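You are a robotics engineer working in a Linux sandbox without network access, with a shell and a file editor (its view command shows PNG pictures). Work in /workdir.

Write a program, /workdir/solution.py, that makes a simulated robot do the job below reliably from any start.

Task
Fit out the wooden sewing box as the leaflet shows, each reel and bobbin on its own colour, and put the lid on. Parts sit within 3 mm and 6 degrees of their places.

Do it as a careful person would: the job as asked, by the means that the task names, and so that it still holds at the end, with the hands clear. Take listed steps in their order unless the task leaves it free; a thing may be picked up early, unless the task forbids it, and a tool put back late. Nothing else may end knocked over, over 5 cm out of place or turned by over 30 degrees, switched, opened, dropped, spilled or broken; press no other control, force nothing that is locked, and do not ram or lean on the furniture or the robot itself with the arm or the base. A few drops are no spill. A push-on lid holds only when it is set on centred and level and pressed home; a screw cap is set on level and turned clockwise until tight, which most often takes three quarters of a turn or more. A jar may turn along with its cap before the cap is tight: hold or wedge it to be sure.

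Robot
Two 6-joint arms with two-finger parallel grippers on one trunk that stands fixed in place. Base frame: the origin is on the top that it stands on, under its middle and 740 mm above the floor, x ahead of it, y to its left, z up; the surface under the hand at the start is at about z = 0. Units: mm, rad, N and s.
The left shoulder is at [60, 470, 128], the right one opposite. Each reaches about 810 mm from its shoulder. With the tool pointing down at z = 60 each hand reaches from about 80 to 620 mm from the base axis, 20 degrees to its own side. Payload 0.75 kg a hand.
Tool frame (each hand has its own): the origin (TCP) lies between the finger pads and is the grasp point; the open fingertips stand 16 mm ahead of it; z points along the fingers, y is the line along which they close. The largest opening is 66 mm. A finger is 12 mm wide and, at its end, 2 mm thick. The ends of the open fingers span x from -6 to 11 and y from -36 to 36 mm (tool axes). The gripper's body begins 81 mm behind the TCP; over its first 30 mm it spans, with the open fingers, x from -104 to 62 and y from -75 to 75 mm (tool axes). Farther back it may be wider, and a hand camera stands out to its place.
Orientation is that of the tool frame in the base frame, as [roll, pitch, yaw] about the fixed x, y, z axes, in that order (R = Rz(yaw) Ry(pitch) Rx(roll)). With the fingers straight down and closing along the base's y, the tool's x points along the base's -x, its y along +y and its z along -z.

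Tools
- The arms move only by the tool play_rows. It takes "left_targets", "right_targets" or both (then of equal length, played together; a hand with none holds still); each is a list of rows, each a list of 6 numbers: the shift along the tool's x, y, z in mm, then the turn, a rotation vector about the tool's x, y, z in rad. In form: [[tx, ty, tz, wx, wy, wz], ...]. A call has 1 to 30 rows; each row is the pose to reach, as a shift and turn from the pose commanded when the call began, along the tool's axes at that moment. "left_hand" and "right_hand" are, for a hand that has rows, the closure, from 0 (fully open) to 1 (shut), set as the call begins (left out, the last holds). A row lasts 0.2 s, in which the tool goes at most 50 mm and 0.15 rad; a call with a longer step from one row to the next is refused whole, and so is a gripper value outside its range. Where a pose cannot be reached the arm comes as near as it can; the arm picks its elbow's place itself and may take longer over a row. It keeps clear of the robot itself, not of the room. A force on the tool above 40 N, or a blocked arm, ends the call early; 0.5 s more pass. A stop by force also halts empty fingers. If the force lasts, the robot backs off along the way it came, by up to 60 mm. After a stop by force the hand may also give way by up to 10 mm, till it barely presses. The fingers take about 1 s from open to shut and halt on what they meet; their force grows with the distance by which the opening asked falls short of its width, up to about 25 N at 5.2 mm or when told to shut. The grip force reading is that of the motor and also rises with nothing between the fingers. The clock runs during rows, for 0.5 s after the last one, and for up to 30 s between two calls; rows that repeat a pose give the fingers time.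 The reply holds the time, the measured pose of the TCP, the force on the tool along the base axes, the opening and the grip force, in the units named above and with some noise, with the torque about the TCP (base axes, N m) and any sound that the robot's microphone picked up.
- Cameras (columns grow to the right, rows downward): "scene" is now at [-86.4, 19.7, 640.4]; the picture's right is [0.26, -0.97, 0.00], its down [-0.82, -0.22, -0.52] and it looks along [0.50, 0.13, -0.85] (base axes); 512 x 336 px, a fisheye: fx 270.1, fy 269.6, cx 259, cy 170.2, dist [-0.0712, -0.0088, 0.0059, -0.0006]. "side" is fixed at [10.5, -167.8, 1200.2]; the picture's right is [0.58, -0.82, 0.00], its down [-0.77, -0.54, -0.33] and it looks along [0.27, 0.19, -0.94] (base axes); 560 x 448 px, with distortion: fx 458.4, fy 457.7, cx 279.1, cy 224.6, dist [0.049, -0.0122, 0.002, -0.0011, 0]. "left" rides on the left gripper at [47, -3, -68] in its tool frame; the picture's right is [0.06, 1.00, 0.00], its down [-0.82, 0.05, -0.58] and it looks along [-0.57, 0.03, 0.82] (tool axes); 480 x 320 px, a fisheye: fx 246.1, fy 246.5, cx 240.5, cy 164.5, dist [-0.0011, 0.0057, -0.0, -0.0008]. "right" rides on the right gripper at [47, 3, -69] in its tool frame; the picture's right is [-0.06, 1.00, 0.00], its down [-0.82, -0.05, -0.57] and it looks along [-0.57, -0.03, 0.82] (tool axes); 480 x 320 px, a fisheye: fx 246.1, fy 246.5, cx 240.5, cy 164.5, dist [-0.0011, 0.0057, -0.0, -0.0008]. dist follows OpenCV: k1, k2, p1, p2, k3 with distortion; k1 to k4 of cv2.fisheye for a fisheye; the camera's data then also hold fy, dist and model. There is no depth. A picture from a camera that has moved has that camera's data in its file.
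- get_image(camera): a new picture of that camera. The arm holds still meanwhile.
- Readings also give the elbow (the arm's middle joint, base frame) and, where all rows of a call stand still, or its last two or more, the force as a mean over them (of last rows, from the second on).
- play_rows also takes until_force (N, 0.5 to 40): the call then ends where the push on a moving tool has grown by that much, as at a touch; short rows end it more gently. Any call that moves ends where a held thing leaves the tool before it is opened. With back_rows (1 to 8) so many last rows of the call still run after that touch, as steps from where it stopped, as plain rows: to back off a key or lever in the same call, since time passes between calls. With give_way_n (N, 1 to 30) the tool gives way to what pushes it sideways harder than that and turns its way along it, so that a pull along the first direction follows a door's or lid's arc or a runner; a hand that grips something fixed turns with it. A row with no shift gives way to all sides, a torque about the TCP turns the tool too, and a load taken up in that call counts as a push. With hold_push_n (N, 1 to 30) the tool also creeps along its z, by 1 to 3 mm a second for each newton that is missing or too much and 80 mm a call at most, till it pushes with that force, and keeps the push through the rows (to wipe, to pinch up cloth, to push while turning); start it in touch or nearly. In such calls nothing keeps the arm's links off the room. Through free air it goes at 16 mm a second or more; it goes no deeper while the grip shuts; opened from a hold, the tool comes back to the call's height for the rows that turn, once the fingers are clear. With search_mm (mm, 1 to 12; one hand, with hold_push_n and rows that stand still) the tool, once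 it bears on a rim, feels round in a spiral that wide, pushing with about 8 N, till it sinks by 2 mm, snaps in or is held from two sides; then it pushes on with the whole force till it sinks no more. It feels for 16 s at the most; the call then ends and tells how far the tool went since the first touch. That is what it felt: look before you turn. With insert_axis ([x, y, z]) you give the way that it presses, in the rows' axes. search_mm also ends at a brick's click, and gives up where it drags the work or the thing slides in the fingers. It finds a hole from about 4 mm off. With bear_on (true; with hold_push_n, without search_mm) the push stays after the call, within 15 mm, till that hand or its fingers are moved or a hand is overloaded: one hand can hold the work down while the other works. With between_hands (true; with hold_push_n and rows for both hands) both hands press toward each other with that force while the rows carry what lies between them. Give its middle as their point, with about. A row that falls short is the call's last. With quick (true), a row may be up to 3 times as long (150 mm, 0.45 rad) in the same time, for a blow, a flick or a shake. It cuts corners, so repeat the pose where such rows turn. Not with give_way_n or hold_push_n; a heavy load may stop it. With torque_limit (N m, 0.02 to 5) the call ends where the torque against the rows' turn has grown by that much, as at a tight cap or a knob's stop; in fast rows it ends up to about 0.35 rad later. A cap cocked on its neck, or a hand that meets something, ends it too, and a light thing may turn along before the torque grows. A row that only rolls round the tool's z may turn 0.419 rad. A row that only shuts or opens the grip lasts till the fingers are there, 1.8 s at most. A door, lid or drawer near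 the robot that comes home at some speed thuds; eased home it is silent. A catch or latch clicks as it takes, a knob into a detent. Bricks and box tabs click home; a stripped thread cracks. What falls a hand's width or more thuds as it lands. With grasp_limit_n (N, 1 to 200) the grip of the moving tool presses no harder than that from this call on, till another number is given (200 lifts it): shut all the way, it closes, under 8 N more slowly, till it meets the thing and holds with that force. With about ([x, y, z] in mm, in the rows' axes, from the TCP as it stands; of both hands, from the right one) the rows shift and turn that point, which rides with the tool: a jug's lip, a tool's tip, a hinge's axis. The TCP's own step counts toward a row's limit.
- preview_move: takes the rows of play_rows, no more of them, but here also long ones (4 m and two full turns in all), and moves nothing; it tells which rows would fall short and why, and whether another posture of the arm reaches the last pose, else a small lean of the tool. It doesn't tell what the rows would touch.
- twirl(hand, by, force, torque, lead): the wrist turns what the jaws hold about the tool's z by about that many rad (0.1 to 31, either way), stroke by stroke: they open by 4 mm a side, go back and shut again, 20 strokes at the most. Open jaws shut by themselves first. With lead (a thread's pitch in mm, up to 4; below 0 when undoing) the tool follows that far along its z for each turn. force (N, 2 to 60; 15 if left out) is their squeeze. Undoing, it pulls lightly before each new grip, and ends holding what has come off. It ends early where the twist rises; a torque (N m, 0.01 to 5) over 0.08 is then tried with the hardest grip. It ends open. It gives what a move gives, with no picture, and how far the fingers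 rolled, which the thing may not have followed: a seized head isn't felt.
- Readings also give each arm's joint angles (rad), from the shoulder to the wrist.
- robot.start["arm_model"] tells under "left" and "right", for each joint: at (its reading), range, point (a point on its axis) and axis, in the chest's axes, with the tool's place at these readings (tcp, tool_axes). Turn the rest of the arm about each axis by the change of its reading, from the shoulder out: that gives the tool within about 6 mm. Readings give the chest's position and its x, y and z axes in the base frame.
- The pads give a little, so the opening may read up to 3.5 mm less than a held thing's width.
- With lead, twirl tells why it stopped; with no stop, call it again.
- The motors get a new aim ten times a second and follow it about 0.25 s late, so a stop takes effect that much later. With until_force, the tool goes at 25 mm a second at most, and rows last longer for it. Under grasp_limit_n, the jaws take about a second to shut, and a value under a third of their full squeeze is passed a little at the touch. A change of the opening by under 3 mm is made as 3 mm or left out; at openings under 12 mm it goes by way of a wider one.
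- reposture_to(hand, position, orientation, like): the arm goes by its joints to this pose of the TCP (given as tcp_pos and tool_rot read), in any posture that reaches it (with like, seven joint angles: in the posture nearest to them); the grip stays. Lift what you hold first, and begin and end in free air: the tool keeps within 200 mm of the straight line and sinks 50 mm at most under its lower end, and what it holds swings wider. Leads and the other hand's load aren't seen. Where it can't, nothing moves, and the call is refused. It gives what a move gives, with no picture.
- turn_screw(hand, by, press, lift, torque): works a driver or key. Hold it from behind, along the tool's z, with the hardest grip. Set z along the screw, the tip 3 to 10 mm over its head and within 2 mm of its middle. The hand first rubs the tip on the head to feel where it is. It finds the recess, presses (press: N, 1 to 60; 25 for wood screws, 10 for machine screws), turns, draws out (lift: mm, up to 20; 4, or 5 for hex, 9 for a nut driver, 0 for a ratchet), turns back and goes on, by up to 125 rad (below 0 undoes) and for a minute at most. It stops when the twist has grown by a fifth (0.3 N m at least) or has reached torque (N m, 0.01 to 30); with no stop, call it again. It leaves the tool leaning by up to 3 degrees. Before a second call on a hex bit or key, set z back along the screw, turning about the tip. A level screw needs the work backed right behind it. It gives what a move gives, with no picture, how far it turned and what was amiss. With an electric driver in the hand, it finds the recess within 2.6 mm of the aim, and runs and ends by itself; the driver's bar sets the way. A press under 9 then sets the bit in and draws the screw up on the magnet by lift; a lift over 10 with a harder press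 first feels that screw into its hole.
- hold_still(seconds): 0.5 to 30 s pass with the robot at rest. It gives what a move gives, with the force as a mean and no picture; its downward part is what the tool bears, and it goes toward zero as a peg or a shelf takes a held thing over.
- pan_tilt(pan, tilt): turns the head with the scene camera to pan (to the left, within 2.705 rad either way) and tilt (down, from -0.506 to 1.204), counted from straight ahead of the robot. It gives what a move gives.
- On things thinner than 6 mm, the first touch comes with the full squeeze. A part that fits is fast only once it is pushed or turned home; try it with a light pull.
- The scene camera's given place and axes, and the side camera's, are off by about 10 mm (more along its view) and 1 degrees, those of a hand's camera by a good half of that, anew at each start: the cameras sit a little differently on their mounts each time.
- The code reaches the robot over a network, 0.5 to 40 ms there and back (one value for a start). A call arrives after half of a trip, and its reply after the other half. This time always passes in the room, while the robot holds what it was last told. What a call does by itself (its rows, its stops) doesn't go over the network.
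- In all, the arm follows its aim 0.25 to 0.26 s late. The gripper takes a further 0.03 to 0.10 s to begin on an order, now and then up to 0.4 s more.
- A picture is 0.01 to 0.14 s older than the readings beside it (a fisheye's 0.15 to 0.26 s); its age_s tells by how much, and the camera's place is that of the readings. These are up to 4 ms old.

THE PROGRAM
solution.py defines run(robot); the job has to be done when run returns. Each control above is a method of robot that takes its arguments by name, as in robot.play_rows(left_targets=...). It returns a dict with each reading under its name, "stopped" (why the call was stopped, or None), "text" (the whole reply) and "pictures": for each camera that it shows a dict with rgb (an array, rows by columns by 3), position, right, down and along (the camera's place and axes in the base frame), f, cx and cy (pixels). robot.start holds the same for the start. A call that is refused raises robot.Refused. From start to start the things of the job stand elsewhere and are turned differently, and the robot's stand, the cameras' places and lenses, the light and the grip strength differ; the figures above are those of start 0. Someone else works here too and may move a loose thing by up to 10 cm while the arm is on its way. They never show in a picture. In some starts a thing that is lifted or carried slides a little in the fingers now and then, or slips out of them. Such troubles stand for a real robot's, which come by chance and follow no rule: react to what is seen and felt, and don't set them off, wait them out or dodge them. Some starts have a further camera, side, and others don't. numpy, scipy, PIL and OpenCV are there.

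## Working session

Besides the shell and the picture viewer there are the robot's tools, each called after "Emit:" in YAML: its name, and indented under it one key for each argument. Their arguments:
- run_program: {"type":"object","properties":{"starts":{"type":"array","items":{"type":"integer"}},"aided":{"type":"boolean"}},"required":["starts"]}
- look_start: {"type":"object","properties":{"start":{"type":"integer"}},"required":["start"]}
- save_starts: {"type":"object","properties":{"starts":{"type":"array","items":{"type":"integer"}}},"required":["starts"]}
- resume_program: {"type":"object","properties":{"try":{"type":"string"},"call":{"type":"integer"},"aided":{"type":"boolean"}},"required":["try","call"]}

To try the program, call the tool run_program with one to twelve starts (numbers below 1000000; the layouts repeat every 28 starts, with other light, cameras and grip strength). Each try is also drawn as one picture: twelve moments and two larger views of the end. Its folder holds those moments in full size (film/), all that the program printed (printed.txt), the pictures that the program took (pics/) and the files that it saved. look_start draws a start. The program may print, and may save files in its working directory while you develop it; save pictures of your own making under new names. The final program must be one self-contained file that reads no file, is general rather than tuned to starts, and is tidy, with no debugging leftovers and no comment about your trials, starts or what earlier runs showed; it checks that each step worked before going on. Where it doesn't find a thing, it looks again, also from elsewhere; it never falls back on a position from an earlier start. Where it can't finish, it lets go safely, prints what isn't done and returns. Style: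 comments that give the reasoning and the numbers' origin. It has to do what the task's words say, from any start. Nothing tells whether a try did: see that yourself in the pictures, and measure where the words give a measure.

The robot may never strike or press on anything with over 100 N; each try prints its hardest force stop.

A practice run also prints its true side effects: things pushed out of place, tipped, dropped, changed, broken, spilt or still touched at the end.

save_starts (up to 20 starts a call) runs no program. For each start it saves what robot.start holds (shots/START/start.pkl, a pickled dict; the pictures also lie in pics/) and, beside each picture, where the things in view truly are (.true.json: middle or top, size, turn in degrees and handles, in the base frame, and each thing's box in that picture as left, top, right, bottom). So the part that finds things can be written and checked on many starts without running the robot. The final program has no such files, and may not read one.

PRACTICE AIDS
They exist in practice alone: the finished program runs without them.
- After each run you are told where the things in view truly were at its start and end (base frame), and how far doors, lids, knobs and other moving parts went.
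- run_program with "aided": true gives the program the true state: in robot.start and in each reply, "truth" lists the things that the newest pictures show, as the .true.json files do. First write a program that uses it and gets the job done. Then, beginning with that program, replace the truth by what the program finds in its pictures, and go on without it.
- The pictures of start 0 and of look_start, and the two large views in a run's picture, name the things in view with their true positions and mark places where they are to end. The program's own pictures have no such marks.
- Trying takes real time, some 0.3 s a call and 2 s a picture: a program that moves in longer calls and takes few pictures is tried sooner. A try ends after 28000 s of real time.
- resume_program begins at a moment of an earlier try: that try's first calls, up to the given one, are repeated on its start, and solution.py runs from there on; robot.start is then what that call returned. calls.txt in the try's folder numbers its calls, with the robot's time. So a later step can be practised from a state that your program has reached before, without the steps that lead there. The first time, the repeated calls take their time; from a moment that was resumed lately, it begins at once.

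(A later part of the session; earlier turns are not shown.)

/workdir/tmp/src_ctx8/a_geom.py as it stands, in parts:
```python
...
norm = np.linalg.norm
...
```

```bash
cd /workdir; cat src/k_find.py
```

```text
# ----------------------------------------------------------------------------------------------
# Finding the things
# ----------------------------------------------------------------------------------------------
WALL = Shape().solid((0, 300), (-1500, 1500), (0, 1200)).block((6, 300), (-1500, 1500), (0, 1200), FELT, 1, False)
# The rack's three slots lie 32 mm apart; the long divider stands in an outer one. The middle one is
# emptied last: alone in an outer slot, a divider is easily wedged by the rack's own weight.
RACK_SLOTS = [flat_pose(0, y, 8) for y in (-32, 32, 0)]
TABLE_POINTS = np.array([(x, y, 15.0) for x in range(-20, 680, 25) for y in range(-500, 660, 25)])


def lying_pose(part, place, yaw):
    return flat_pose(*place[:2], place[2] + part.width / 2, yaw) @ pose(R=rot((0, part.topples, 0))) @ pose(-UP * part.height / 2)


def group_edges(view, group, T, others):
    """The visible edges of a group of shapes [(shape, place), ...] at T, as those of one thing."""
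    parts = []
    for i, (shape, place) in enumerate(group):
        e = visible_edges(view, shape, T @ place, [(s, T @ p) for s, p in group[:i] + group[i + 1:]] + others, 4)
        parts.append((apply(place, e.P), e.D @ place[:3, :3].T, e.change))
    return Edges(view, *map(np.vstack, zip(*parts)))


class Finder(Worker):
    def __init__(self, robot):
        super().__init__(robot)
        self.lens, self.head_error = {}, np.eye(4)

    def head_view(self):
        """A picture of the whole table, with the arms out of the way."""
        self.robot.pan_tilt(pan=0.0, tilt=1.05)
        self.robot.hold_still(seconds=0.5)
        view = View(self.robot.get_image(camera="scene")["pictures"]["scene"])
        view.T, view.others = self.head_error @ view.T, [self.figure(arm) for arm in self.arms.values()]
        return view

    def calibrate_head(self, view):
        """Put the head's camera right by the box, once the hands have measured where that is."""
        explain(view, view.others)
        for _, T in match(view, [(BOX, np.eye(4))], turned_about(self.rig.box(), (-0.03, 0, 0.03)), 60, 3)[:1]:
            fit = Fit(lambda T: [visible_edges(view, BOX, T, view.others)], T, information(20, 0.015), (4, 3, 2, 2))
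            note("head", fit.count, fit.share, gap(fit.T, self.rig.box()) * (1, 1, 1, 57, 57, 57))
            if fit.share > 0.6:
                self.head_error = self.rig.box() @ inv(fit.T)
                view.T = self.head_error @ view.T

    def find_large(self, view, group, yaws, but, lying=np.eye(4), centres=((330, -300), (330, 0), (330, 300))):
        """The correlation and the pose of a large thing's best match anywhere in the head's view."""
        explain(view, self.room.scene(but) + view.others)
        rough = [found for x, y in centres
                 for found in match(view, group, [flat_pose(x, y, 0, yaw) @ lying for yaw in yaws], 230, 6)]
        fine = [found for _, T in sorted(rough, key=lambda f: -f[0])[:4]
                for found in match(view, group, turned_about(T, np.arange(-2, 3) * 3 * DEG), 16, 4)]
        return max(fine, key=lambda f: f[0], default=(0, None))

    def find_box(self, view, last=None):
        group = [(BOX, np.eye(4))] + [(thing.shape, thing.seat) for thing in self.room.kit if thing.seated]
        yaws = np.arange(24) * 15 * DEG if last is None else heading(last) + np.arange(-4, 5) * 12 * DEG
        score, T = self.find_large(view, group, yaws, [self.room.box, *self.room.kit])
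        note("box", score)
        if score < 0.55:
            raise Trouble("the box is not to be seen")
        self.rig.put_box(T, 20)

    def find_walls(self, view, margin):
        """Put the walls where the view shows them, less a margin. The left arm's foot takes up y to 572 mm."""
        walls = self.room.walls
        for axis in (0, 1):
            at = find_wall(view, axis, self.room.scene(walls.values()) + view.others)
            note("wall", axis, at)
            if at and (axis not in walls or -30 < at - walls[axis].T[axis, 3] < 110):
                wall = walls.setdefault(axis, Thing("wall", WALL))
                wall.T = flat_pose(0, 0, 0, axis * np.pi / 2) @ flat_pose(max(at - margin, 566), 0)

    def find_rack(self, view):
        """Find the rack, with the dividers that have not been taken from it."""
        room = self.room
        slots = {thing: slot for thing, slot in zip(room.kit, RACK_SLOTS) if not thing.handled}
        group = [(RACK, np.eye(4))] + [(thing.shape, slot) for thing, slot in slots.items()]
        score, T = self.find_large(view, group, np.arange(24) * 15 * DEG, [room.rack, *slots])
        note("rack", score)
        if score > 0.5:
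            room.rack.T = T
            for thing, slot in slots.items():
                thing.T = T @ slot

    def find_lid(self, view):
        lid = self.room.kit[-1]
        score, T = self.find_large(view, [(LID, np.eye(4))], np.arange(18) * 10 * DEG, [lid])
        note("lid", score)
        lid.T = T if score > 0.5 else None

    def overview(self, view, margin):
        """Find the large things in the head's view, each in what those before it leave unexplained."""
        room = self.room
        for thing in (room.rack, room.board, room.leaflet, *room.kit):
            thing.T = None
        self.find_rack(view)
        self.find_lid(view)
        score, T = self.find_large(view, [(BOARD, np.eye(4))], np.arange(-3, 4) * 10 * DEG, [room.board])
        room.board.T = T if score > 0.25 else None
        score, T = self.find_large(view, [(LEAFLET, np.eye(4))], np.arange(-3, 4) * 8 * DEG, [room.leaflet], LEAFLET_LEAN, [(540, 40)])
        room.leaflet.T = T if score > 0.35 else None
        self.find_walls(view, margin)

    def calibrate(self, arm, count=6):
        """Look at the box from several sides: that tells the arm's errors, and where the box is."""
        seen = 0
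        for turn, slant, distance in ((0, 30, 280), (0.8, 25, 260), (-0.8, 25, 260), (0, 50, 300), (1.6, 20, 230), (-1.6, 20, 230))[:count]:
            middle = apply(self.rig.box(), (0, 0, 30))
            poses = [camera_pose(middle, bearing(arm.side, middle) + turn * k, (slant + more) * DEG, distance + farther)
                     for k in (1, 0.7) for more, farther in ((0, 0), (12, 0), (12, 50), (25, 50))]
            view = self.go_and_look(arm, poses, (55, 30, 20)[min(seen, 2)])
            seen += bool(view and view.box_fit)
            note("calibrate", arm.side, view and view.box_fit and (view.box_fit.count, round(view.box_fit.share, 2), round(view.box_fit.surprise)))
        return seen

    def showing(self, lens, cameras):
        """How well each of these camera poses shows each of the table's points, from 0 to 1."""
        Q = np.einsum("npi,nij->npj", TABLE_POINTS - cameras[:, None, :3, 3], cameras[:, :3, :3]).astype(np.float32)
        return lens.sees(lens.pixels(Q)) * np.clip((520 - norm(Q, axis=2)) / 150, 0, 1).astype(np.float32)

    def sweep(self, weights, done, in_box=()):
        """Take the pictures that show the most of the table's points by their weights, till done() holds."""
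        options = []
        for arm in self.arms.values() if not done() else ():
            poses = np.array([camera_pose(np.array([x, y, 0.0]), bearing(arm.side, (x, y)) + turn, slant * DEG, 320)
                              for x in range(110, 600, 90) for y in range(-440, 600, 90)
                              for turn in (-1.5, -0.75, 0, 0.75, 1.5) for slant in (10, 30)])
            poses = poses[slack(arm.side, self.rig.joints(arm.side, poses)) > 0.08]
            options.append((arm, poses, self.showing(self.lens[arm.side], poses @ self.rig.mount(arm.side))))
        need, last = np.ones(len(TABLE_POINTS), np.float32), None
        while not done():
            gains = [np.minimum(shown, need) @ weights * (1.5 if arm is last else 1) for arm, _, shown in options]
            (arm, poses, shown), gain = max(zip(options, gains), key=lambda o: o[1].max())
            if gain.max() < 30 * weights.mean():
                return
            order, last = np.argsort(-gain)[:12], arm
            self.park(arm.mate)
            view = self.go_and_look(arm, poses[order])
            shown[order] = 0
            if view:
                self.notice(view, in_box=in_box)
                rays = TABLE_POINTS - view.T[:3, 3]
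                clear = cast(self.room.scene(self.room.kit), view.T[:3, 3], unit(rays))[0] > norm(rays, axis=1) - 30
                need = np.maximum(need - self.showing(self.lens[arm.side], view.T[None])[0] * np.where(clear, 0.8, 0.2), 0)
                note("sweep", arm.side, gain.max(), need.mean())

    def in_view(self, view, shape, T, scene):
        """The share of a shape's edges that the view should show, and from near enough."""
        eye = view.T[:3, 3]
        P = apply(T, shape.edges(apply(inv(T), eye), 8)[0])
        P = P[::len(P) // 150 + 1]
        far = norm(P - eye, axis=1)
        return np.mean(view.sees(view.project(P), 4) & (far < 480) & (cast(scene, eye, unit(P - eye))[0] > far - 12))

    def groups(self, thing):
        """The ways a large thing may look: the rack, with what it still holds, either way round."""
        room = self.room
        if thing is not room.rack:
            return [[(thing, np.eye(4))]]
        inside = [(t, inv(thing.T) @ t.T) for t in room.kit[:3] if t.T is not None and not t.seated]
        inside = [(t, place) for t, place in inside if norm(place[:3, 3]) < 50 and lean(place) < 0.2]
        return [[(thing, np.eye(4))] + [(t, flat_pose(0, 0, 0, turn) @ place) for t, place in inside] for turn in (0, np.pi)]

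    def check_large(self, view, thing):
        """Measure the rack, the board, the leaflet or the lid anew if the view shows enough of it."""
        groups = self.groups(thing)
        scene = self.room.scene([t for t, _ in groups[0]]) + view.others
        seen = self.in_view(view, thing.shape, thing.T, scene)
        if seen < max(0.35, thing.score - 0.15):
            return
        explain(view, scene)
        best = None
        for reach, turns in ((40, (-3, 0, 3)), (125, range(-24, 25, 8))):
            for group in groups:
                shapes = [(t.shape, place) for t, place in group]
                for score, T in match(view, shapes, turned_about(thing.T, np.array(turns) * DEG), reach, 3)[:1]:
                    fit = Fit(lambda T: [group_edges(view, shapes, T, scene)], T, information((5, 5, 1), (0.005, 0.005, 0.05)), (8, 5, 3, 2))
                    note("large", thing.name, reach, seen, score, fit.count, fit.share, gap(fit.T, thing.T)[:2])
                    if score > 0.3 and fit.count > 60 and fit.share > 0.45 and (best is None or fit.share + score > best[0]):
                        best = fit.share + score, fit.T, group
            if best:
                T = step(thing.T, gap(best[1], thing.T) * (1, 1, 0, 0, 0, 1))
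                for t, place in best[2]:
                    t.T, t.score = T @ place, seen
                return

    def resting_poses(self, thing, place):
        """The ways in which a round part may stand or lie at this place."""
        room, part, board = self.room, thing.shape, self.room.board.T
        under = room.scene([*room.kit[:-1], *room.walls.values()])
        level = 500 - np.median([cast(under, np.r_[place[:2] + d, 500], -UP[None])[0][0]
                                 for d in ((7, 0), (-4, 6), (-4, -6))])
        level = 8 if 8 < level < 26 and norm(place[:2] - room.box.T[:2, 3]) > 170 else level
        poses, seat = [flat_pose(*place[:2], level)], room.box.T @ thing.seat
        if norm(place[:2] - seat[:2, 3]) < 20:
            # Caught on the edge of its seat, it leans by about 0.16 rad.
            poses += [seat] + [raised(seat, 4) @ pose(R=rot((0.16 * np.cos(a), 0.16 * np.sin(a), 0))) for a in range(6)]
        if board is not None:
            # On the board a bobbin sits on a collar; over its edge a part leans with one side on the table.
            local = apply(inv(board), place)[:2]
            inside = (104, 123) - np.abs(local)
            if inside.min() > 0 and part.height < 15:
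                poses.append(flat_pose(*place[:2], 15))
            for k in np.flatnonzero(np.abs(inside) < part.width / 2 + part.height / 4) if inside.min() > -part.width else ():
                axis = np.cross(UP, board[:3, k]) * np.sign(local[k])
                poses += [pose((*place[:2], 0.4 * part.width * tilt), rot(axis * tilt)) for tilt in (0.22, 0.36)]
                poses += [flat_pose(*place[:2], 8 - min(level, 8))]
        if part.width < 40:
            poses += [lying_pose(part, (*place[:2], level), k * np.pi / 6) for k in range(6 if part.flips else 12)]
        return poses

    def judge(self, view, thing, poses, reach, scene, count=2):
        """The best few of these poses for a part, slid by up to reach mm and fitted, with scores from 0 to 1."""
        part, judged = thing.shape, [(0.0, poses[0])]
        group, grain = [(part, np.eye(4))], np.clip(norm(poses[0][:3, 3] - view.T[:3, 3]) / view.f, part.width / 20, 2.5)
        found = match_outline(view, part, poses, reach, scene) if part.shiny else match(view, group, poses, reach, grain, scene)
        for likeness, T in found[:count]:
            if likeness > max(0.25, found[0][0] - 0.06 * count) and self.in_view(view, part, T, scene) > 0.6:
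                fit = Fit(lambda T: [visible_edges(view, part, T, scene, 1.5)], T, information((3, 3, 0.5), (0.06, 0.06, 0.1)), (3, 2))
                if part.shiny:
                    score = (likeness + sum(f[0] for f in match(view, group, [T], 1.5 * grain, grain, scene))) / 2
                else:
                    score = 0.65 * likeness + 0.35 * fit.share * min(1, fit.count / 25)
                judged.append((score, fit.T))
        return sorted(judged, key=lambda j: -j[0])

    def backdrop(self, view, but):
        """Explain a view by all but these things. Returns that scene, and where the table and the box show."""
        room, fixed = self.room, self.room.things(but)
        scene = [(t.shape, t.T) for t in fixed] + [(room.feet, np.eye(4)), *view.others]
        explain(view, scene)
        return (scene, np.isin(view.behind, [-1] + [i for i, t in enumerate(fixed) if t is room.board or t.shape is LID]),
                np.isin(view.behind, [i for i, t in enumerate(fixed) if t is room.box or t.seated]))

    def place_of(self, view, uv, scene):
        """Where the middle of a part seen at this pixel would be; None if that is too far off to tell."""
        eye, ray = view.T[:3, 3], view.T[:3, :3] @ view.rays(uv)
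        place = eye + ray * (cast(scene, eye, ray[None])[0][0] + 14 / min(ray[2], -0.1))
        near = norm(place - eye) < 470 and -50 < place[0] < 760 and -520 < place[1] < 700 and ray[2] < -0.4
        return place if near else None

    def confirm(self, view, thing, scene, others):
        """Whether the view shows a part where it was. One that it should show and doesn't is given up."""
        if self.in_view(view, thing.shape, thing.T, scene + others) < 0.85:
            return False
        score, T = self.judge(view, thing, [thing.T], 16, scene)[0]
        if score < thing.shape.clear:
            score, T = max((score, T), self.judge(view, thing, self.resting_poses(thing, thing.middle), 16, scene)[0], key=lambda j: j[0])
        note("check", thing.name, score, thing.score)
        if score > thing.shape.clear - 0.3:
            thing.T = T if score > thing.score - 0.1 else thing.T
            thing.score = min(0.9, max(score, thing.score) + 0.02)
        else:
            thing.score -= 0.2
            if thing.score < thing.shape.clear - 0.3:
                thing.lose()
        return score > thing.shape.clear

    def notice(self, view, but=(), in_box=()):
        """Check all that should be in a picture, and search it for parts that are missing or have moved.

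        Only the things in_box are sought in the box as well: its shadows would pass for the dull ones."""
        room, eye = self.room, view.T[:3, 3]
        for thing in (room.rack, room.board, room.leaflet, room.kit[-1]):
            if thing.T is not None and not thing.seated and thing not in but:
                self.check_large(view, thing)
        held = [arm.held for arm in self.arms.values()]
        parts = [t for t in room.kit if t.shape.round and not t.seated and t not in but and t not in held]
        scene, ground, inside = self.backdrop(view, parts)
        sure = [thing for thing in parts if thing.T is not None and self.confirm(
            view, thing, scene, [(t.shape, t.T) for t in parts if t.T is not None and t is not thing])]
        offers = []
        for thing in [t for t in parts if t not in sure and t.score < 0.85 and not t.shape.shiny]:
            places = [self.place_of(view, uv, scene) for uv in blobs(view, ground | inside & (thing in in_box), thing.shape)]
            places = [p for p in places if p is not None and not any(t.score > 0.82 and norm(
                np.cross(t.middle - eye, unit(p - eye))) < 0.6 * max(t.shape.width, t.shape.height) for t in parts)]
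            offers += [(*self.judge(view, thing, self.resting_poses(thing, place), thing.shape.width / 3 + 6, scene)[0], thing)
                       for place in places[:3]]
        for offer in sorted(offers, key=lambda o: -o[0]):
            self.accept(*offer, parts)
        for thing in [t for t in parts if t.shape.shiny and t not in sure]:
            scene, ground, inside = self.backdrop(view, [thing])
            places = [self.place_of(view, uv, scene) for uv in glints(view, ground | inside & (thing in in_box))]
            for place in [p for p in places if p is not None][:4]:
                score, T = self.judge(view, thing, self.resting_poses(thing, place), 15, scene)[0]
                middle = apply(T, (0, 0, thing.shape.height / 2))
                if room.distances(middle[None, None], np.zeros(1), [thing], [(room.feet, np.eye(4))]).min() > 2.5:
                    self.accept(score, T, thing, ())

    def accept(self, score, T, thing, parts):
        """Take T for a part's pose if that is its best so far, and better than what else was thought to be there."""
        middle = apply(T, (0, 0, thing.shape.height / 2))
        rivals = [t for t in parts if t.T is not None and norm(t.middle - middle) < (t.shape.width + thing.shape.width) * 0.45]
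        if score > max([thing.shape.clear - 0.15] + [t.score for t in (thing, *rivals)]) \
                and all(norm(middle - place) > 15 for place in thing.not_at):
            note("found", thing.name, score, middle.round(), lean(T))
            for rival in rivals:
                rival.lose()
            thing.T, thing.score = T, score

    def close_views(self, point, distance=200, slant=38):
        """Pictures of a point from one side after another, each by the nearer arm if that can."""
        for turn in (0.9, -0.9, 0.0, 1.9, -1.9, np.pi):
            for arm in sorted(self.arms.values(), key=lambda a: norm(point - SHOULDER[a.side])):
                if not arm.held:
                    poses = [camera_pose(point, bearing(arm.side, point) + turn + aside, (slant + more) * DEG, distance + farther)
                             for farther in (0, 40, 90) for more in (0, -14, 12, -28) for aside in (0, 0.3, -0.3)]
                    self.park(arm.mate)
                    view = self.go_and_look(arm, poses)
                    if view:
                        yield view
                        break

    def study(self, thing):
        """Look at a round part from three sides and settle how it stands or lies, if it is there at all."""
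        part, middle, views, guesses = thing.shape, thing.middle, [], []
        for view in self.close_views(middle):
            self.notice(view, [thing])
            scene = self.backdrop(view, [thing])[0]
            if self.in_view(view, part, thing.T, scene) > 0.7:
                views.append((view, scene))
                guesses += self.judge(view, thing, [thing.T, *self.resting_poses(thing, middle)], 16, scene, 3)
            if len(views) == 3:
                break
        if not views:
            return
        # A pose that is right in one picture only has the wrong height or lean: the others show it elsewhere.
        judged = max(([self.judge(view, thing, [T], 4, scene)[0] for view, scene in views]
                      for _, T in sorted(guesses, key=lambda g: -g[0])[:7]), key=lambda js: sum(j[0] for j in js))
        scores, T = np.array([j[0] for j in judged]) + 1e-6, judged[0][1]
        note("study", thing.name, scores, lean(T), T[:3, 3])
        if scores.mean() < part.clear - 0.24:
            thing.not_at.append(middle)
            thing.lose()
        else:
            thing.T = step(T, np.average([gap(j[1], T) for j in judged], 0, scores ** 4))
            thing.score = max(scores.max(), part.clear + 0.05)

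    def seek(self, thing):
        """Look for a thing: round its last place, in the box, then everywhere."""
        room = self.room
        if not thing.shape.round:
            return self.seek_large(thing)
        weights = [np.ones(len(TABLE_POINTS), np.float32)]
        if thing.last is not None:
            weights.insert(0, np.float32(np.exp(-0.5 * (norm((TABLE_POINTS - thing.last[:3, 3])[:, :2], axis=1) / 80) ** 2)))
        for weight in weights:
            self.sweep(weight, lambda: thing.T is not None, [thing] if thing.handled else ())
            if thing.T is None and thing.handled:
                for view in self.close_views(apply(room.box.T, (0, 0, 30)), 260, 18):
                    self.notice(view, in_box=[thing])
                    if thing.T is not None:
                        return
        if thing.T is None:
            thing.not_at.clear()

    def seek_large(self, thing):
        """Look for the lid or a divider, first with the head and then from nearby."""
        room = self.room
        for arm in self.arms.values():
            self.park(arm)
        view = self.head_view()
        if thing.shape is LID:
            self.find_lid(view)
        else:
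            self.find_rack(view)
        large = thing if thing.shape is LID else room.rack
        large.score = 0.0
        self.examine(large)

    def examine(self, large):
        """Measure a large thing from nearby, if only the head has seen it so far."""
        if large.T is not None and not large.score:
            for view in itertools.islice(self.close_views(large.T[:3, 3], 280, 25), 3):
                self.check_large(view, large)
                if large.score:
                    return

    def find_box_again(self):
        """Someone has moved the box: find it with the head, then with a free hand."""
        for arm in self.arms.values():
            self.park(arm)
        self.find_box(self.head_view(), self.rig.box())
        self.calibrate(next(arm for arm in self.arms.values() if not arm.held), 3)

    def get_ready(self):
        for arm in self.arms.values():
            arm.sync()
            self.travel(arm, PARK[arm.side], **arm.opened(FULL_OPENING))
            view = arm.look()
            note("mount", arm.learn_mount(view).share)
            # What the camera shows well: 12 px clear of the fingers and of the picture's rim.
            view.free = cv2.erode(view.free.astype(np.uint8), np.ones((25, 25)), borderValue=0) > 0
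            self.lens[arm.side] = view
        # Till it is calibrated, the head's camera misplaces the walls by up to 45 mm; then by 15, a hand's by 6.
        view = self.head_view()
        self.find_box(view)
        self.overview(view, 45)
        for arm in self.arms.values():
            self.calibrate(arm)
            self.park(arm)
        self.calibrate_head(view)
        self.overview(view, 15)
        corner = self.go_and_look(self.arms["left"], [camera_pose(np.array([x, y, 0.0]), 0.8, 45 * DEG, 300)
                                                      for y in (560, 520, 470) for x in (560, 500)])
        if corner:
            self.find_walls(corner, 6)
            self.notice(corner)
```

```bash
cd /workdir; cat src/g_box.py src/g_match.py src/d_chain.py; sed -n 168,180p src/e_things.py; cat tmp/pl1.py; cat devhead.py devtail.py
```

```text
def see_box(rig, arm, view, others=(), slide=0):
    """Fit the box to a hand camera's picture and calibrate by it. Returns the fit, or None if it isn't there."""
    view.T, guess = rig.camera(arm.side, view.q), rig.box()
    seen = inv(view.T) @ guess

    def misfit(x):
        return gap(rig.camera(arm.side, view.q, x) @ seen, rig.box(x))

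    # What the calibration can't explain: 0.3 mm and 1 mrad at the camera.
    lever = np.eye(6)
    lever[:3, 3:] = -skew(guess[:3, 3] - view.T[:3, 3])
    play = lever @ np.linalg.inv(information(0.3, 0.001)) @ lever.T
    J = rig.slope(misfit, rig.x)[1]
    prior = np.linalg.inv(J @ rig.P @ J.T + play + np.linalg.inv(information((3, 3, 0.1), (1e-4, 1e-4, 0.02))))
    fit = Fit(lambda T: [visible_edges(view, BOX, T, others)], guess, prior, (4, 2))
    if slide or fit.count > 150 and fit.share < 0.62:
        # In a posture that the calibration hasn't met, the box may show some 15 px off.
        edges, turns = visible_edges(view, BOX, guess, others, 5), np.arange(-5, 6) * 0.015 if slide else (-0.015, 0, 0.015)
        if len(edges) > 50:
            fit = max(fit, Fit(lambda T: [visible_edges(view, BOX, T, others)], guess, prior, (10, 6, 3, 2),
                               edges.slid(guess, slide or 16, turns)), key=lambda f: f.share)
    if fit.count < 150 or fit.share < 0.55:
        return None
    seen, noise = inv(view.T) @ fit.T, np.linalg.inv(fit.info + information(50, 0.2)) + play
    rig.loosen_box(0.1)
    fit.surprise = rig.surprise(misfit, noise)
    if fit.surprise > 25:
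        rig.loosen_box(10)
    rig.learn(misfit, noise)
    view.box_seen = seen
    anchor(rig, arm, view)
    return fit


def anchor(rig, arm, view):
    """Near the box, the picture tells better where the hand is than the calibration does."""
    if view.box_seen is not None:
        view.T = rig.box() @ inv(view.box_seen)
        arm.tweak = view.T @ inv(rig.camera(arm.side, view.q))


# ----------------------------------------------------------------------------------------------
# Searching a picture for a shape
# ----------------------------------------------------------------------------------------------
def level_grid(centre, half, grain):
    """Points of a level square round centre, grain mm apart: half of them to each side."""
    x, y = np.mgrid[-half:half + 1, -half:half + 1] * float(grain)
    return np.stack([x, y, 0 * x], -1) + centre


def extent(group):
    """The middle and the level radius of a group [(shape, pose), ...], and the height of its top."""
    corners = np.array([(i, j, k) for i in (-1, 1) for j in (-1, 1) for k in (-1, 1)])
    P = np.vstack([apply(T, s[:3] + corners * (s[3:6] + s[6] * np.array([1, 1, 0])))
                   for shape, T in group for s in np.array(shape.solids)])
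    middle = (P.min(0) + P.max(0)) / 2
    return middle, norm((P - middle)[:, :2], axis=1).max(), P[:, 2].max()


def explain(view, scene):
    """Draw a scene as the view should show it, at half size, and keep the tones that it leaves unexplained."""
    uv = np.stack(np.mgrid[0.5:view.h:2, 0.5:view.w:2][::-1], -1)
    shown = view.sees(uv, 0)
    colour, view.behind = np.tile(np.float32(TABLE), (*shown.shape, 1)), np.full(shown.shape, -2)
    _, colour[shown], view.behind[shown] = cast(scene, view.T[:3, 3], view.rays(uv[shown]) @ view.T[:3, :3].T)
    view.drawn = tone(cv2.resize(cv2.GaussianBlur(colour, (0, 0), 0.5), (view.w, view.h))).astype(np.float32)
    rest = tone(view.smooth).astype(np.float32) - view.drawn
    # The bare table, where there is some within reach, tells the brightness and the colour cast.
    P = view.on_level(uv, 0)
    bare = (view.behind == -1) & (P[..., 0] > 0) & (P[..., 0] < 680) & (np.abs(P[..., 1] - 30) < 520)
    view.rest = (rest - np.median(rest[::2, ::2][bare if bare.sum() > 500 else shown], axis=0)) * view.free[..., None]
    view.behind = view.behind.repeat(2, 0).repeat(2, 1)


def match(view, group, poses, reach, grain, others=()):
    """Slide drawings of a group of shapes, in poses at about one place, over what is unexplained in the view.

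    Both are laid on a level through the group's middle, where a shift of the thing is one of its picture.
    Returns the best correlation and pose within reach mm for each, the best first."""
    scenes = [[(shape, T @ place) for shape, place in group] for T in poses]
    eye, found, play = view.T[:3, 3], [], int(reach / grain)
    middle, radius, top = extent(sum(scenes, []))
    slant = norm((middle - eye)[:2]) / max(eye[2] - top, 30)
    half = int((radius + min(slant * (top - middle[2]), radius)) / grain) + 3
    size, rays = (2 * half + 1,) * 2, unit(level_grid(middle, half, grain).reshape(-1, 3) - eye)
    far, backdrop, _ = cast(others, eye, rays)
    uv = view.project(level_grid(middle, half + play, grain))
    seen = view.sample(uv, view.rest) * view.sees(uv)[..., None].astype(np.float32)
    layers = [np.ascontiguousarray(a) for a in (*seen.transpose(2, 0, 1), (seen ** 2).sum(2))]
    for T, scene in zip(poses, scenes):
        near, colour, which = cast(scene, eye, rays)
        own = ((which >= 0) & (near < far)).reshape(size)
        if own.sum() < 20:
            continue
        drawn = (tone(colour) - tone(backdrop)).reshape(*size, 3) * own[..., None]
        drawn = cv2.GaussianBlur(drawn.astype(np.float32), (0, 0), 0.7)
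        # The thing and a seam of three points round it count; what lies farther off may be anything.
        mask = cv2.dilate(own.astype(np.float32), cv2.getStructuringElement(cv2.MORPH_ELLIPSE, (7, 7)))
        drawn = (drawn - drawn[mask > 0].mean(0)) * mask[..., None]
        sums = [cv2.matchTemplate(a, mask, cv2.TM_CCORR) for a in layers]
        spread, own_spread = sums[3] - (sums[0] ** 2 + sums[1] ** 2 + sums[2] ** 2) / mask.sum(), (drawn ** 2).sum()
        # A picture with less than 0.7 of the drawing's contrast is not made up for.
        score = cv2.matchTemplate(seen, drawn, cv2.TM_CCORR) / np.sqrt(own_spread * np.maximum(spread, own_spread / 2))
        i, j = np.unravel_index(score.argmax(), score.shape)
        found.append((score[i, j], shifted(T, np.array([i - play, j - play, 0]) * grain)))
    return sorted(found, key=lambda f: -f[0])


def sharp_edges(view):
    """For each pixel, how clearly a sharp edge passes (0 to 1), as a complex number with twice its angle.

    Doubling makes dark-to-light and light-to-dark alike; what counts as clear is set by the picture's grain."""
    if view.sharp is None:
        light = np.log(view.smooth.sum(2) + 36)
        light = cv2.GaussianBlur(light, (0, 0), 0.7) - cv2.GaussianBlur(light, (0, 0), 2.2)
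        slope = cv2.Sobel(light, -1, 1, 0) + 1j * cv2.Sobel(light, -1, 0, 1)
        view.sharp = slope ** 2 / (np.abs(slope) ** 2 + (2 * np.median(np.abs(slope[view.free]))) ** 2) * view.free
    return view.sharp


def match_outline(view, shape, poses, reach, others=()):
    """As match, for a shiny thing: its shades change with the light, so only its outline counts."""
    found = []
    for T in poses:
        edges, middle = visible_edges(view, shape, T, others, 1.5), apply(T, (0, 0, shape.height / 2))
        if len(edges) < 20:
            continue
        uv, _, across = edges.where(T)
        play = int(reach * view.f / norm(middle - view.T[:3, 3]))
        slides = np.mgrid[-play:play + 1, -play:play + 1].reshape(2, -1).T
        col, row = (np.round(uv).astype(int) + slides[:, None]).T
        score = ((across @ (1, -1j)) ** 2 @ sharp_edges(view)[row.clip(0, view.h - 1), col.clip(0, view.w - 1)]).real
        place = view.on_level(view.project(middle) + slides[score.argmax()], middle[2])
        found.append((score.max() / len(uv), shifted(T, place - middle)))
    return sorted(found, key=lambda f: -f[0])


def grown(mask, pixels):
    return cv2.dilate(mask.astype(np.uint8), cv2.getStructuringElement(cv2.MORPH_ELLIPSE, (2 * pixels + 1,) * 2)) > 0


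def peaks(strength, apart, least):
    """The rows and columns of a picture's peaks, the highest first."""
    rows, cols = np.nonzero((strength == cv2.dilate(strength, np.ones((int(apart) | 1,) * 2))) & (strength > least))
    order = np.argsort(-strength[rows, cols])
    return rows[order], cols[order]


def blobs(view, usable, part):
    """Pixels of an explained view round which a part's colour suits better than the drawing's, the clearest first."""
    # Brightness counts for little, as shadows change it too; at half size that is quick and exact enough.
    rest, drawn = view.rest[::2, ::2] * np.float32((0.6, 1, 1)), view.drawn[::2, ::2]
    expected = np.float32((tone(np.array(part.colour) * 0.85) - drawn) * (0.6, 1, 1))
    along = (rest * expected).sum(2)
    likeness = np.clip(2 * along / ((expected ** 2).sum(2) + 0.01), 0, 1)
    likeness *= np.clip((along / (norm(rest, axis=2) * norm(expected, axis=2) + 1e-6) - 0.7) / 0.25, 0, 1)
    size = part.width * view.f / max(view.T[2, 3], 100) / 8
    near, wide = (cv2.GaussianBlur(likeness * (usable & view.free)[::2, ::2], (0, 0), s) for s in (size, 3 * size))
    rows, cols = peaks(near - wide, 5 * size, 0.08)
    return 2.0 * np.c_[cols, rows]


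def glints(view, usable):
    """Pixels of an explained view round which lie sharp edges that the drawing lacks, the clearest first."""
    drawn = grown(norm(cv2.morphologyEx(view.drawn, cv2.MORPH_GRADIENT, np.ones((3, 3))), axis=2) > 0.06, 2)
    # The robot's own parts are black, under a third as bright as the table.
    black = grown(~grown(view.rest[..., 0] + view.drawn[..., 0] > tone(np.array(TABLE) / 3)[0], 5), 10)
    weight = (usable & ~drawn & ~black & ~grown(~view.free, 3)).astype(np.float32)
    size, sharp = np.clip(1500 / view.T[2, 3], 4, 10), sharp_edges(view) * weight
    # A thing's outline runs all ways; what runs one way only is a long edge or the wood's grain.
    all_ways, real, imaginary = (cv2.GaussianBlur(np.float32(a), (0, 0), size) for a in (np.abs(sharp) ** 3, sharp.real, sharp.imag))
    rows, cols = peaks(all_ways - 0.5 * np.hypot(real, imaginary), 4 * size, 0.05)
    return np.c_[cols, rows].astype(float)


def turned_about(T, turns):
    return [step(T, np.r_[0, 0, 0, 0, 0, turn]) for turn in turns]


def find_wall(view, axis, scene):
    """Where the bright table ends at a dark wall, ahead (axis 0) or to the left (axis 1); or None."""
    across, along = np.arange(480.0, 900, 3), np.arange(-500.0 if axis == 0 else 0, 700, 10)
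    P = np.zeros((len(along), len(across), 3))
    P[..., axis], P[..., 1 - axis] = across, along[:, None]
    uv = view.project(P)
    light, shown = np.log(view.sample(uv).sum(2) + 30), view.sees(uv)
    shown &= (cast(scene, view.T[:3, 3], unit(P.reshape(-1, 3) - view.T[:3, 3]))[2] < 0).reshape(shown.shape)
    both = shown[:, :-6] & shown[:, 6:]
    fall = (np.clip(light[:, :-6] - light[:, 6:], -0.4, 0.4) * both).sum(0) / np.maximum(both.sum(0), 20)
    fall = np.convolve(fall, np.ones(5) / 5, "same")
    return across[fall.argmax() + 3] if fall.max() > 0.15 else None


# ----------------------------------------------------------------------------------------------
# The arms' geometry (from robot.start["arm_model"] and the task's figures)
# ----------------------------------------------------------------------------------------------
SHOULDER = {"left": np.array([60.0, 470.0, 128.0]), "right": np.array([60.0, -470.0, 128.0])}
ELBOW_OUT, UPPER_ARM, FOREARM, HAND = 59.5, 300.0, 300.0, 199.8
# Of the seven readings the third is idle, and the left arm counts its turns about z the other way.
JOINTS = [0, 1, 3, 4, 5, 6]
SENSE = {"left": np.array([-1, 1, 1, -1, 1, -1]), "right": np.ones(6)}
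# The joints' ranges, less a margin for the lead that the aim needs. Past 1.34 rad toward the
# middle the robot holds its waist back for its own safety; the elbow and the wrist stay bent.
RANGE = {"left": np.array([[-1.32, -1.73, 0.36, -2.97, 0.2, -2.97], [1.2, 1.14, 3.0, 2.97, 2.14, 2.97]]),
         "right": np.array([[-1.2, -1.73, 0.36, -2.97, 0.2, -2.97], [1.32, 1.14, 3.0, 2.97, 2.14, 2.97]])}
CAMERA = {"left": pose((47, -3, -68.85), rot((-0.4903, -0.4616, 1.4586))),
          "right": pose((47, 2.9, -68.5), rot((-0.4689, -0.4979, 1.5734)))}


def chain(side, q):
    """The tool's pose, and a point on each joint's axis with that axis."""
    R, p, points, axes = np.eye(3), SHOULDER[side], [], []
    links = ((0, 0, 0), (ELBOW_OUT, 0, UPPER_ARM), (0, 0, FOREARM), (0, 0, 0), (0, 0, 0), (0, 0, HAND))
    for angle, k, link in zip(q, (2, 1, 1, 2, 1, 2), links):
        points.append(p)
        axes.append(R[:, k])
        R = R @ rot(np.eye(3)[k] * angle)
        p = p + R @ link
    return pose(p, R), np.array(points), np.array(axes)


def jacobian(side, q, point):
    """How a point that rides with the tool shifts, and the tool turns, with each joint."""
    _, points, axes = chain(side, q)
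    return np.c_[np.cross(axes, point - points), axes].T


def joints_for(side, T):
    """The elbow-up joint angles for one or many tool poses; NaN where the wrist is out of reach."""
    wrist = T[..., :3, 3] - HAND * T[..., :3, 2] - SHOULDER[side]
    out, high, upper = np.hypot(wrist[..., 0], wrist[..., 1]), wrist[..., 2], np.hypot(ELBOW_OUT, UPPER_ARM)
    cos = (out ** 2 + high ** 2 - upper ** 2 - FOREARM ** 2) / (2 * upper * FOREARM)
    bend, crook = np.arccos(np.where(np.abs(cos) < 1, cos, np.nan)), np.arctan2(ELBOW_OUT, UPPER_ARM)
    waist = np.arctan2(wrist[..., 1], wrist[..., 0])
    shoulder = np.arctan2(out, high) - np.arctan2(FOREARM * np.sin(bend), upper + FOREARM * np.cos(bend)) - crook
    c, s = np.cos(waist)[..., None], np.sin(waist)[..., None]
    x, y, z = c * T[..., 0, :3] + s * T[..., 1, :3], c * T[..., 1, :3] - s * T[..., 0, :3], T[..., 2, :3]
    c, s = np.cos(shoulder + bend + crook)[..., None], np.sin(shoulder + bend + crook)[..., None]
    x, z = c * x - s * z, s * x + c * z
    return np.stack([waist, shoulder, bend + crook, np.arctan2(y[..., 2], x[..., 2]),
                     np.arccos(np.clip(z[..., 2], -1, 1)), np.arctan2(z[..., 1], -z[..., 0])], -1)


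def slack(side, q):
    """How far the joints are from the nearest end of a range; below zero where they are past it."""
    return np.nan_to_num(np.minimum(q - RANGE[side][0], RANGE[side][1] - q).min(-1), nan=-1.0)


def pointing(yaw=0.0, tilt=0.0):
    """The tool's axes: the hand camera looks toward yaw, and the fingers swing that way by tilt."""
    return rot((0, 0, yaw)) @ rot((0, np.pi - tilt, 0))


class Thing:
    """A shape in the room at the pose T (None while unknown), perhaps with a seat in the box.

    score: how well a hand camera's picture last bore that pose out. last: where it was before it went missing."""

    def __init__(self, name, shape, seat=None):
        self.name, self.shape, self.seat = name, shape, seat
        self.T, self.score, self.last, self.not_at = None, 0.0, None, []
        self.seated = self.handled = False

    def lose(self):
        self.last = self.last if self.T is None else self.T
        self.T, self.seated, self.score = None, False, 0.0
from dev import *
import sys
for s in map(int,sys.argv[1:]):
    rig=Rig();room=Room(rig);from_truth(room,truth(s));room.kit[-1].T=flat_pose(350,-400,0,1)
    room.leaflet.T=flat_pose(545,50)@LEAFLET_LEAN
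    w=room.walls[1]=Thing('wall',WALL);w.T=flat_pose(0,0,0,np.pi/2)@flat_pose(585 if room.board.T[1,3]<330 else 638,0)
    out=[];t0=time.time()
    for th in room.kit:
        o=''
        for k in range(3):
            p=next_move(room,th)
            if p is None: o+='NONE';break
            o+='%s%.0f/%d'%(p.side[0],p.cost,round(np.arctan2(-p.leave[2,0],-p.leave[2,2])/-DEG))
            if p.onto=='seat': break
            o+='>'+p.onto[0]+'>';th.T=p.goal
            if p.onto=='hand': break
        if '>' in o or 'N' in o or p.cost>(20 if th.shape.width>40 else 9): out.append(th.name+':'+o)
        th.seated=True
    print(s,' '.join(out),round(time.time()-t0),flush=True)
import pickle,time,sys
import numpy as np
np.set_printoptions(suppress=True,linewidth=200,precision=1)
LOG=[];TAG=[''];NOTES=[]
def note(*a):
    s=' '.join('%.2f'%x if isinstance(x,(float,np.floating)) else str(x).replace('np.float64','') for x in a);NOTES.append('%3d '%len(LOG)+s)

_look=Arm.look
def look_logged(a):
    real=a.robot
    class F:
        def get_image(s,camera): s.o=real.get_image(camera=camera);return s.o
        def play_rows(s,**k): return real.play_rows(**k)
    f=a.robot=F()
    try: v=_look(a)
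    finally: a.robot=real
    p=dict(f.o['pictures'][a.side]);p['rgb']=cv2.imencode('.jpg',p['rgb'],[1,97,cv2.IMWRITE_JPEG_SAMPLING_FACTOR,cv2.IMWRITE_JPEG_SAMPLING_FACTOR_444])[1]
    J=JOB[0]
    LOG.append(dict(side=a.side,pic=p,tag=TAG[0],q=a.q,aim=a.aim,width=a.width,x=a.rig.x.copy(),tweak=a.tweak,force=a.force,truth=f.o.get('truth'),hold=a.hold,held=a.held and a.held.name,
        things=[(t.name,t.T) for t in (J.room.rack,J.room.board,J.room.leaflet,*J.room.kit)],seated=[t.seated for t in J.room.kit],walls={k:w.T for k,w in J.room.walls.items()},other=(a.mate.q,a.mate.width)));return v
Arm.look=look_logged;JOB=[]
_hv=Finder.head_view
HEAD=[]
def hv(s):
    v=_hv(s);HEAD.append(copy.copy(v));HEAD[-1].smooth=HEAD[-1].others=None;HEAD[-1]=HEAD[-1].__dict__;return v
Finder.head_view=hv
_init=Worker.__init__
def init_logged(s,robot): _init(s,robot);JOB.append(s)
Worker.__init__=init_logged
def from_truth(room,tr):
    by={t.name:t for t in room.kit}
    for t in tr:
        n=t['name'];c=np.array(t['centre'],float);yaw=t['yaw']*DEG
        if 'box' in n: room.rig.put_box(flat_pose(c[0],c[1],0,yaw),5);continue
        if n=='long divider':
            T=flat_pose(c[0],c[1],8,yaw);by[n].T=T;room.rack.T=T@flat_pose(0,32,-8)
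            for th,y in zip(room.kit[1:3],(32,64)): th.T=T@flat_pose(0,y)
            continue
        if n=='short divider': continue
        th=by[n.replace(' cotton','').replace(' plastic','').replace('round ','').replace('silver ','')]
        R=rot((0,0,yaw+np.pi/2))@rot((0,t.get('tilt',0)*DEG,0));th.T=pose(c-R[:,2]*th.shape.height/2,R)
    a,b=by['red bobbin'].T[:3,3],by['blue bobbin'].T[:3,3];d=b-a;m=(a+b)/2
    room.board.T=flat_pose(m[0],m[1],0,np.arctan2(d[1],d[0])-np.pi/2)@flat_pose(-8,0)
_run=globals().get('run')
def run(robot):
    t0=time.process_time()
    try: (globals().get('run2') or _run)(robot)
    finally:
        pickle.dump(dict(log=LOG,head=HEAD,start=robot.start),open('log.pkl','wb'));open('notes.txt','w').write('\n'.join(NOTES)+'\n');print('cpu',round(time.process_time()-t0),'pictures',len(LOG))
```

```bash
cd /workdir; grep -n "opening_to_take\|opening_to_leave\|\.holds(\|Plan(" src/*.py | cut -c1-170; cat tmp/ed.py; ls runs | tail -3; grep -l "slipped" runs/*/notes.txt; cat build
```

```text
src/i_plan.py:11:def opening_to_take(room, part):
src/i_plan.py:15:def opening_to_leave(part):
src/i_plan.py:80:        return pose_costs(room, side, tools, thing, goal, opening_to_leave(part), least=least)
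src/i_plan.py:82:    return pose_costs(room, side, tools, thing, goal, opening_to_leave(part), least=least, stretch=stretch) \
src/i_plan.py:102:            take = pose_costs(room, side, start @ turn @ G, thing, start, opening_to_take(room, part), more)
src/i_plan.py:108:                    found += [Plan(take[i, k] + row[j], side, turn @ G[i, k], G[i, j], goal, onto)
src/i_plan.py:171:        figure = arm_figure(giver, T, room.rig.joints(giver, T), opening_to_leave(part))
src/j_worker.py:203:        if not arm.holds(part):
src/l_job.py:16:            self.travel(arm, above(target, start), **arm.opened(opening_to_take(self.room, part)))
src/l_job.py:35:        before, now = (pose_costs(self.room, arm.side, T @ plan.take, thing, T, opening_to_take(self.room, part), more)
src/l_job.py:52:        if not arm.holds(part):
src/l_job.py:53:            self.let_go(arm, opening_to_take(self.room, part))
src/l_job.py:247:                return self.let_go(arm, opening_to_leave(part), True)
src/l_job.py:276:        giver.grip(opening_to_take(self.room, thing.shape))
src/l_job.py:334:                arm.plan = Plan(0, arm.side, None, None, goals[cost.argmin()], "table")
src/l_job.py:342:                if arm.held and not arm.holds(arm.held.shape):
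def sub(f,a,b,n=1):
    f='/workdir/src/'+f+'.py';s=open(f).read();assert a in s,(f,a);open(f,'w').write(s.replace(a,b) if n==0 else s.replace(a,b,n))
def cut(f,a,b,new):
    f='/workdir/src/'+f+'.py';s=open(f).read();i=s.index(a);j=s.index(b,i) if b else len(s);open(f,'w').write(s[:i]+new+s[j:])
030_start92
030_start93
030_start95
runs/019_start0/notes.txt
runs/019_start9/notes.txt
#!/bin/bash
cd /workdir; cat devhead.py src/[a-y]_*.py $1 devtail.py > solution.py; python -c "import ast;ast.parse(open('solution.py').read())"; python -m pyflakes solution.py 2>/dev/null | grep -v "imported but\|redefinition"
```

```bash
cd /workdir; for d in runs/02[5-9]_* runs/030_*; do t=$(grep -h "TROUBLE" $d/notes.txt | cut -c5- | sed 's/TROUBLE //' | sort | uniq -c | tr -s ' ' | tr '\n' ';'); [ -n "$t" ] && echo "$(basename $d) $t"; done; ls runs | cut -c1-3 | uniq -c | tail -8
```

```text
026_start17  1 the arm was held back; 1 the pose is out of reach; 3 the short divider is not to be found;
026_start4  2 the box is not where it should be; 1 the long divider is not to be found; 1 the long divider would not go in; 1 the pose is out of reach;
026_start5  1 stopped in row 5 (right hand): the held thing left the tool; the commanded pose is now the measured one; 4 the long divider is not to be found;
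026_start7  1 stopped in row 5 (left hand): the arm was blocked (upper arm on something outside); the commanded pose is now the measured one; 1 stopped in row 6 (left hand): the arm was blocked (upper arm on something outside); the commanded pose is now the measured one; 1 the blue bobbin is not to be found; 5 the blue reel is not to be found;
026_start8  1 the blue reel is not to be found; 1 the fingers missed the blue reel;
026_start9  1 stopped in row 1 (left hand): the arm was blocked (upper arm on something outside); the commanded pose is now the measured one; 1 stopped in row 6 (left hand): the arm was blocked (upper arm on something outside); the commanded pose is now the measured one;
027_start29  1 the fingers missed the yellow reel; 1 the yellow reel is not to be found;
027_start34  9 no hand can get at the tape measure;
027_start39  1 the lid would not go in;
027_start41  1 the long divider would not go in;
027_start42  1 the fingers missed the green reel; 1 the green reel is not to be found;
027_start44  1 the fingers missed the lid;
027_start46  10 there is no clear way for the left arm;
027_start52  1 the fingers missed the tape measure; 1 the tape measure is not to be found;
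029_start60  1 the yellow reel would not go in;
029_start61  1 the short divider is not to be found; 4 the short divider would not go in;
029_start62  1 no hand can get at the tape measure; 1 the arm was held back;
029_start66  1 the pincushion has been moved; 1 the pose is out of reach;
029_start71  1 the yellow reel has been moved;
029_start74  1 the green reel has been moved;
029_start76  1 the blue reel has been moved;
030_start33  1 no hand can get at the blue reel;
030_start81  1 the tape measure has been moved;
030_start82  10 no hand can get at the blue reel;
030_start85  2 the other hand can't take the short divider;
030_start91  1 the thimble has been moved;
030_start92  2 the yellow bobbin would not go in;
030_start95  4 the red bobbin would not go in;
      1 023
      1 024
      1 025
      8 026
     12 027
      1 028
     12 029
     12 030
```

```bash
cd /workdir; cat > tmp/sl.py <<'E'
import glob,re,sys
import numpy as np
for f in sorted(glob.glob('runs/02[6-9]_*/notes.txt')+glob.glob('runs/030_*/notes.txt')):
    name='';out=[];k=0
    for l in open(f):
        if ' == ' in l: name=' '.join(l.split()[2:4]);k=0
        m=re.search(r'load (\d+) ([\d.]+) ([\d.]+) \[(.*)\]',l)
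        if m:
            d=np.array(m.group(4).split(),float);k+=1
            if k>1 and (np.linalg.norm(d[:3])>2.5 or abs(d[4])>3.5): out.append('%s#%d %s'%(name,k,d[[0,2,4]]))
    if out: print(f[5:-10],len(out),out[:4])
E
./py tmp/sl.py | cut -c1-260
```

```text
026_start0 9 ['long divider#4 [ 1.3 -5.2 -5.5]', 'long divider#5 [8.2 3.7 9.1]', 'long divider#8 [ -6.1 -15.  -13.8]', 'long divider#10 [-13.8  -6.1  -3.8]']
026_start12 2 ['short divider#4 [1.1 1.1 7.7]', 'short divider#5 [ 0.2  4.2 -3.7]']
026_start17 16 ['short divider#2 [-2.2 -5.8  5.2]', 'short divider#3 [1.9 3.1 2.7]', 'short divider#4 [-0.5 -3.3 -1.3]', 'short divider#5 [-4.2 -2.1 -4.4]']
026_start4 20 ['long divider#3 [ 4.1 -6.1  0. ]', 'long divider#8 [ -5.2 -15.8 -10.8]', 'long divider#9 [2.8 2.7 0.9]', 'long divider#10 [-3.6 -9.8 -8. ]']
026_start7 6 ['long divider#3 [ 7.8  7.2 10.8]', 'long divider#5 [ 1.8 -3.4 -1.4]', 'long divider#6 [-11.5  -7.  -12. ]', 'long divider#7 [4.8 5.8 8.6]']
026_start8 4 ['short divider#3 [-1.9  1.6 -1. ]', 'needle case#3 [ 2.  -4.3 -0.1]', 'needle case#4 [ -3.8  -1.4 -10.4]', 'thimble left#2 [ 1.9 -2.4  0.5]']
026_start9 1 ['long divider#6 [ 3.  -7.7  3.5]']
027_start29 2 ['short divider#5 [ 0.4  0.9 -4.6]', 'short divider#9 [4.1 0.9 0.3]']
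027_start30 1 ['short divider#5 [-3.1  3.7 -0.6]']
027_start39 2 ['long divider#2 [2.9 5.6 4.2]', 'long divider#7 [-2.1 -2.1 -2.2]']
027_start41 12 ['long divider#5 [ 1.3 -4.1  2.8]', 'long divider#7 [ 1.2 -5.6  3.7]', 'long divider#9 [ 1.4 -5.2  3.1]', 'long divider#11 [ 0.9 -5.   3.4]']
027_start42 4 ['long divider#9 [-0.4 -3.7 -2. ]', 'short divider#5 [0.2 3.9 0.5]', 'red bobbin#3 [-0.1 -0.7 -4.3]', 'lid right#2 [0.8 5.3 0.2]']
027_start44 4 ['long divider#7 [-1.  -2.3 -1.6]', 'short divider#7 [6.1 1.2 7.8]', 'short divider#8 [2.6 0.6 3.6]', 'short divider#3 [-1.8  1.9  0.1]']
027_start46 2 ['long divider#7 [-1.2 -3.2 -2.4]', 'short divider#3 [2.6 3.2 4.1]']
027_start49 5 ['short divider#2 [-1.3 -3.1  0.3]', 'short divider#3 [ 1.5  2.4 -0.7]', 'short divider#2 [-1.2 -4.1  2.2]', 'short divider#3 [-0.5  5.8 -3.2]']
029_start59 2 ['yellow reel#2 [-2.4  0.7 -2.2]', 'pincushion left#2 [-3.2  1.5 -5.9]']
029_start60 2 ['yellow reel#4 [-4.4 -0.9 -5.7]', 'yellow reel#12 [ 3.  -2.4  1.4]']
029_start61 3 ['short divider#4 [1.  2.4 1. ]', 'short divider#5 [-2.2 -1.3 -1.4]', 'short divider#74 [ 6.3 -8.7 15. ]']
029_start62 1 ['blue bobbin#4 [ 1.2 -2.2 -1.3]']
029_start66 2 ['yellow bobbin#2 [ 2.1 -2.7  0.2]', 'blue bobbin#3 [  0.2  -3.8 -24.7]']
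029_start71 6 ['long divider#9 [ 1.4 -6.7 -1. ]', 'short divider#5 [-2.4 -1.5  0.4]', 'short divider#2 [-2.  -2.6  3.8]', 'short divider#3 [ 2.7  5.9 -3.4]']
029_start73 4 ['long divider#9 [-0.9 -4.7  2.3]', 'short divider#3 [-0.2  2.8 -0.4]', 'red reel#2 [4.3 0.7 5.4]', 'yellow bobbin#2 [0.9 2.4 1.7]']
029_start74 3 ['long divider#6 [-5. -0. -0.]', 'short divider#2 [ 0.4 -3.8 -4. ]', 'short divider#3 [-1.7  3.9  4.1]']
029_start75 5 ['short divider#4 [1.4 2.6 7.8]', 'short divider#5 [-1.3  5.  -4.9]', 'yellow reel#2 [-2.   2.  -2.3]', 'needle case#2 [ 0.  -1.2  4.6]']
029_start76 4 ['long divider#7 [ 1.  -7.9 -1.4]', 'short divider#2 [-0.2 -2.5  5. ]', 'short divider#3 [-0.2  2.4 -5. ]', 'tape measure#2 [-0.   4.3 -1.3]']
029_start78 4 ['long divider#2 [-1.7 -5.1  3.3]', 'long divider#3 [ 1.5  5.4 -3.9]', 'needle case#3 [ 6.2 -2.4 12.8]', 'pincushion left#2 [-2.8  2.2 -0.9]']
030_start33 4 ['short divider#3 [-3.7  1.4  0.8]', 'short divider#5 [-0.3 -3.1 -0.7]', 'short divider#8 [ 3.  -0.7 -0.2]', 'green bobbin#3 [ 2.1 -3.8 -3.9]']
030_start5 1 ['long divider#7 [-1.1 -2.9 -2.2]']
030_start61 5 ['short divider#2 [ 2.  -1.4  0.8]', 'short divider#3 [-4.   1.8 -1.3]', 'short divider#5 [ 2.9 -0.5  0.1]', 'short divider#9 [ 3.8 -2.8  4.1]']
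030_start82 7 ['long divider#2 [ 4.8 -2.9  1.5]', 'long divider#3 [-5.   3.2 -1.4]', 'short divider#5 [ 1.1  3.1 -0.3]', 'short divider#2 [  0.2 -10.3  -1.8]']
030_start85 3 ['short divider#9 [ 4.2 -1.9  0.3]', 'short divider#2 [-2.1 -5.1  4.3]', 'short divider#3 [ 1.3  6.5 -4.5]']
030_start86 2 ['short divider#5 [-2.5  1.   0.3]', 'pincushion left#2 [-1.3  2.7  0.8]']
030_start92 5 ['long divider#5 [ 0.3 -2.7  2. ]', 'short divider#3 [-0.3 -2.5  6.4]', 'short divider#4 [-2.9  1.2  8.1]', 'short divider#5 [  1.5   2.1 -12.9]']
030_start93 1 ['pincushion left#3 [-0.9  2.8 -0.1]']
030_start95 1 ['short divider#5 [-1.3  6.  -6.9]']
```

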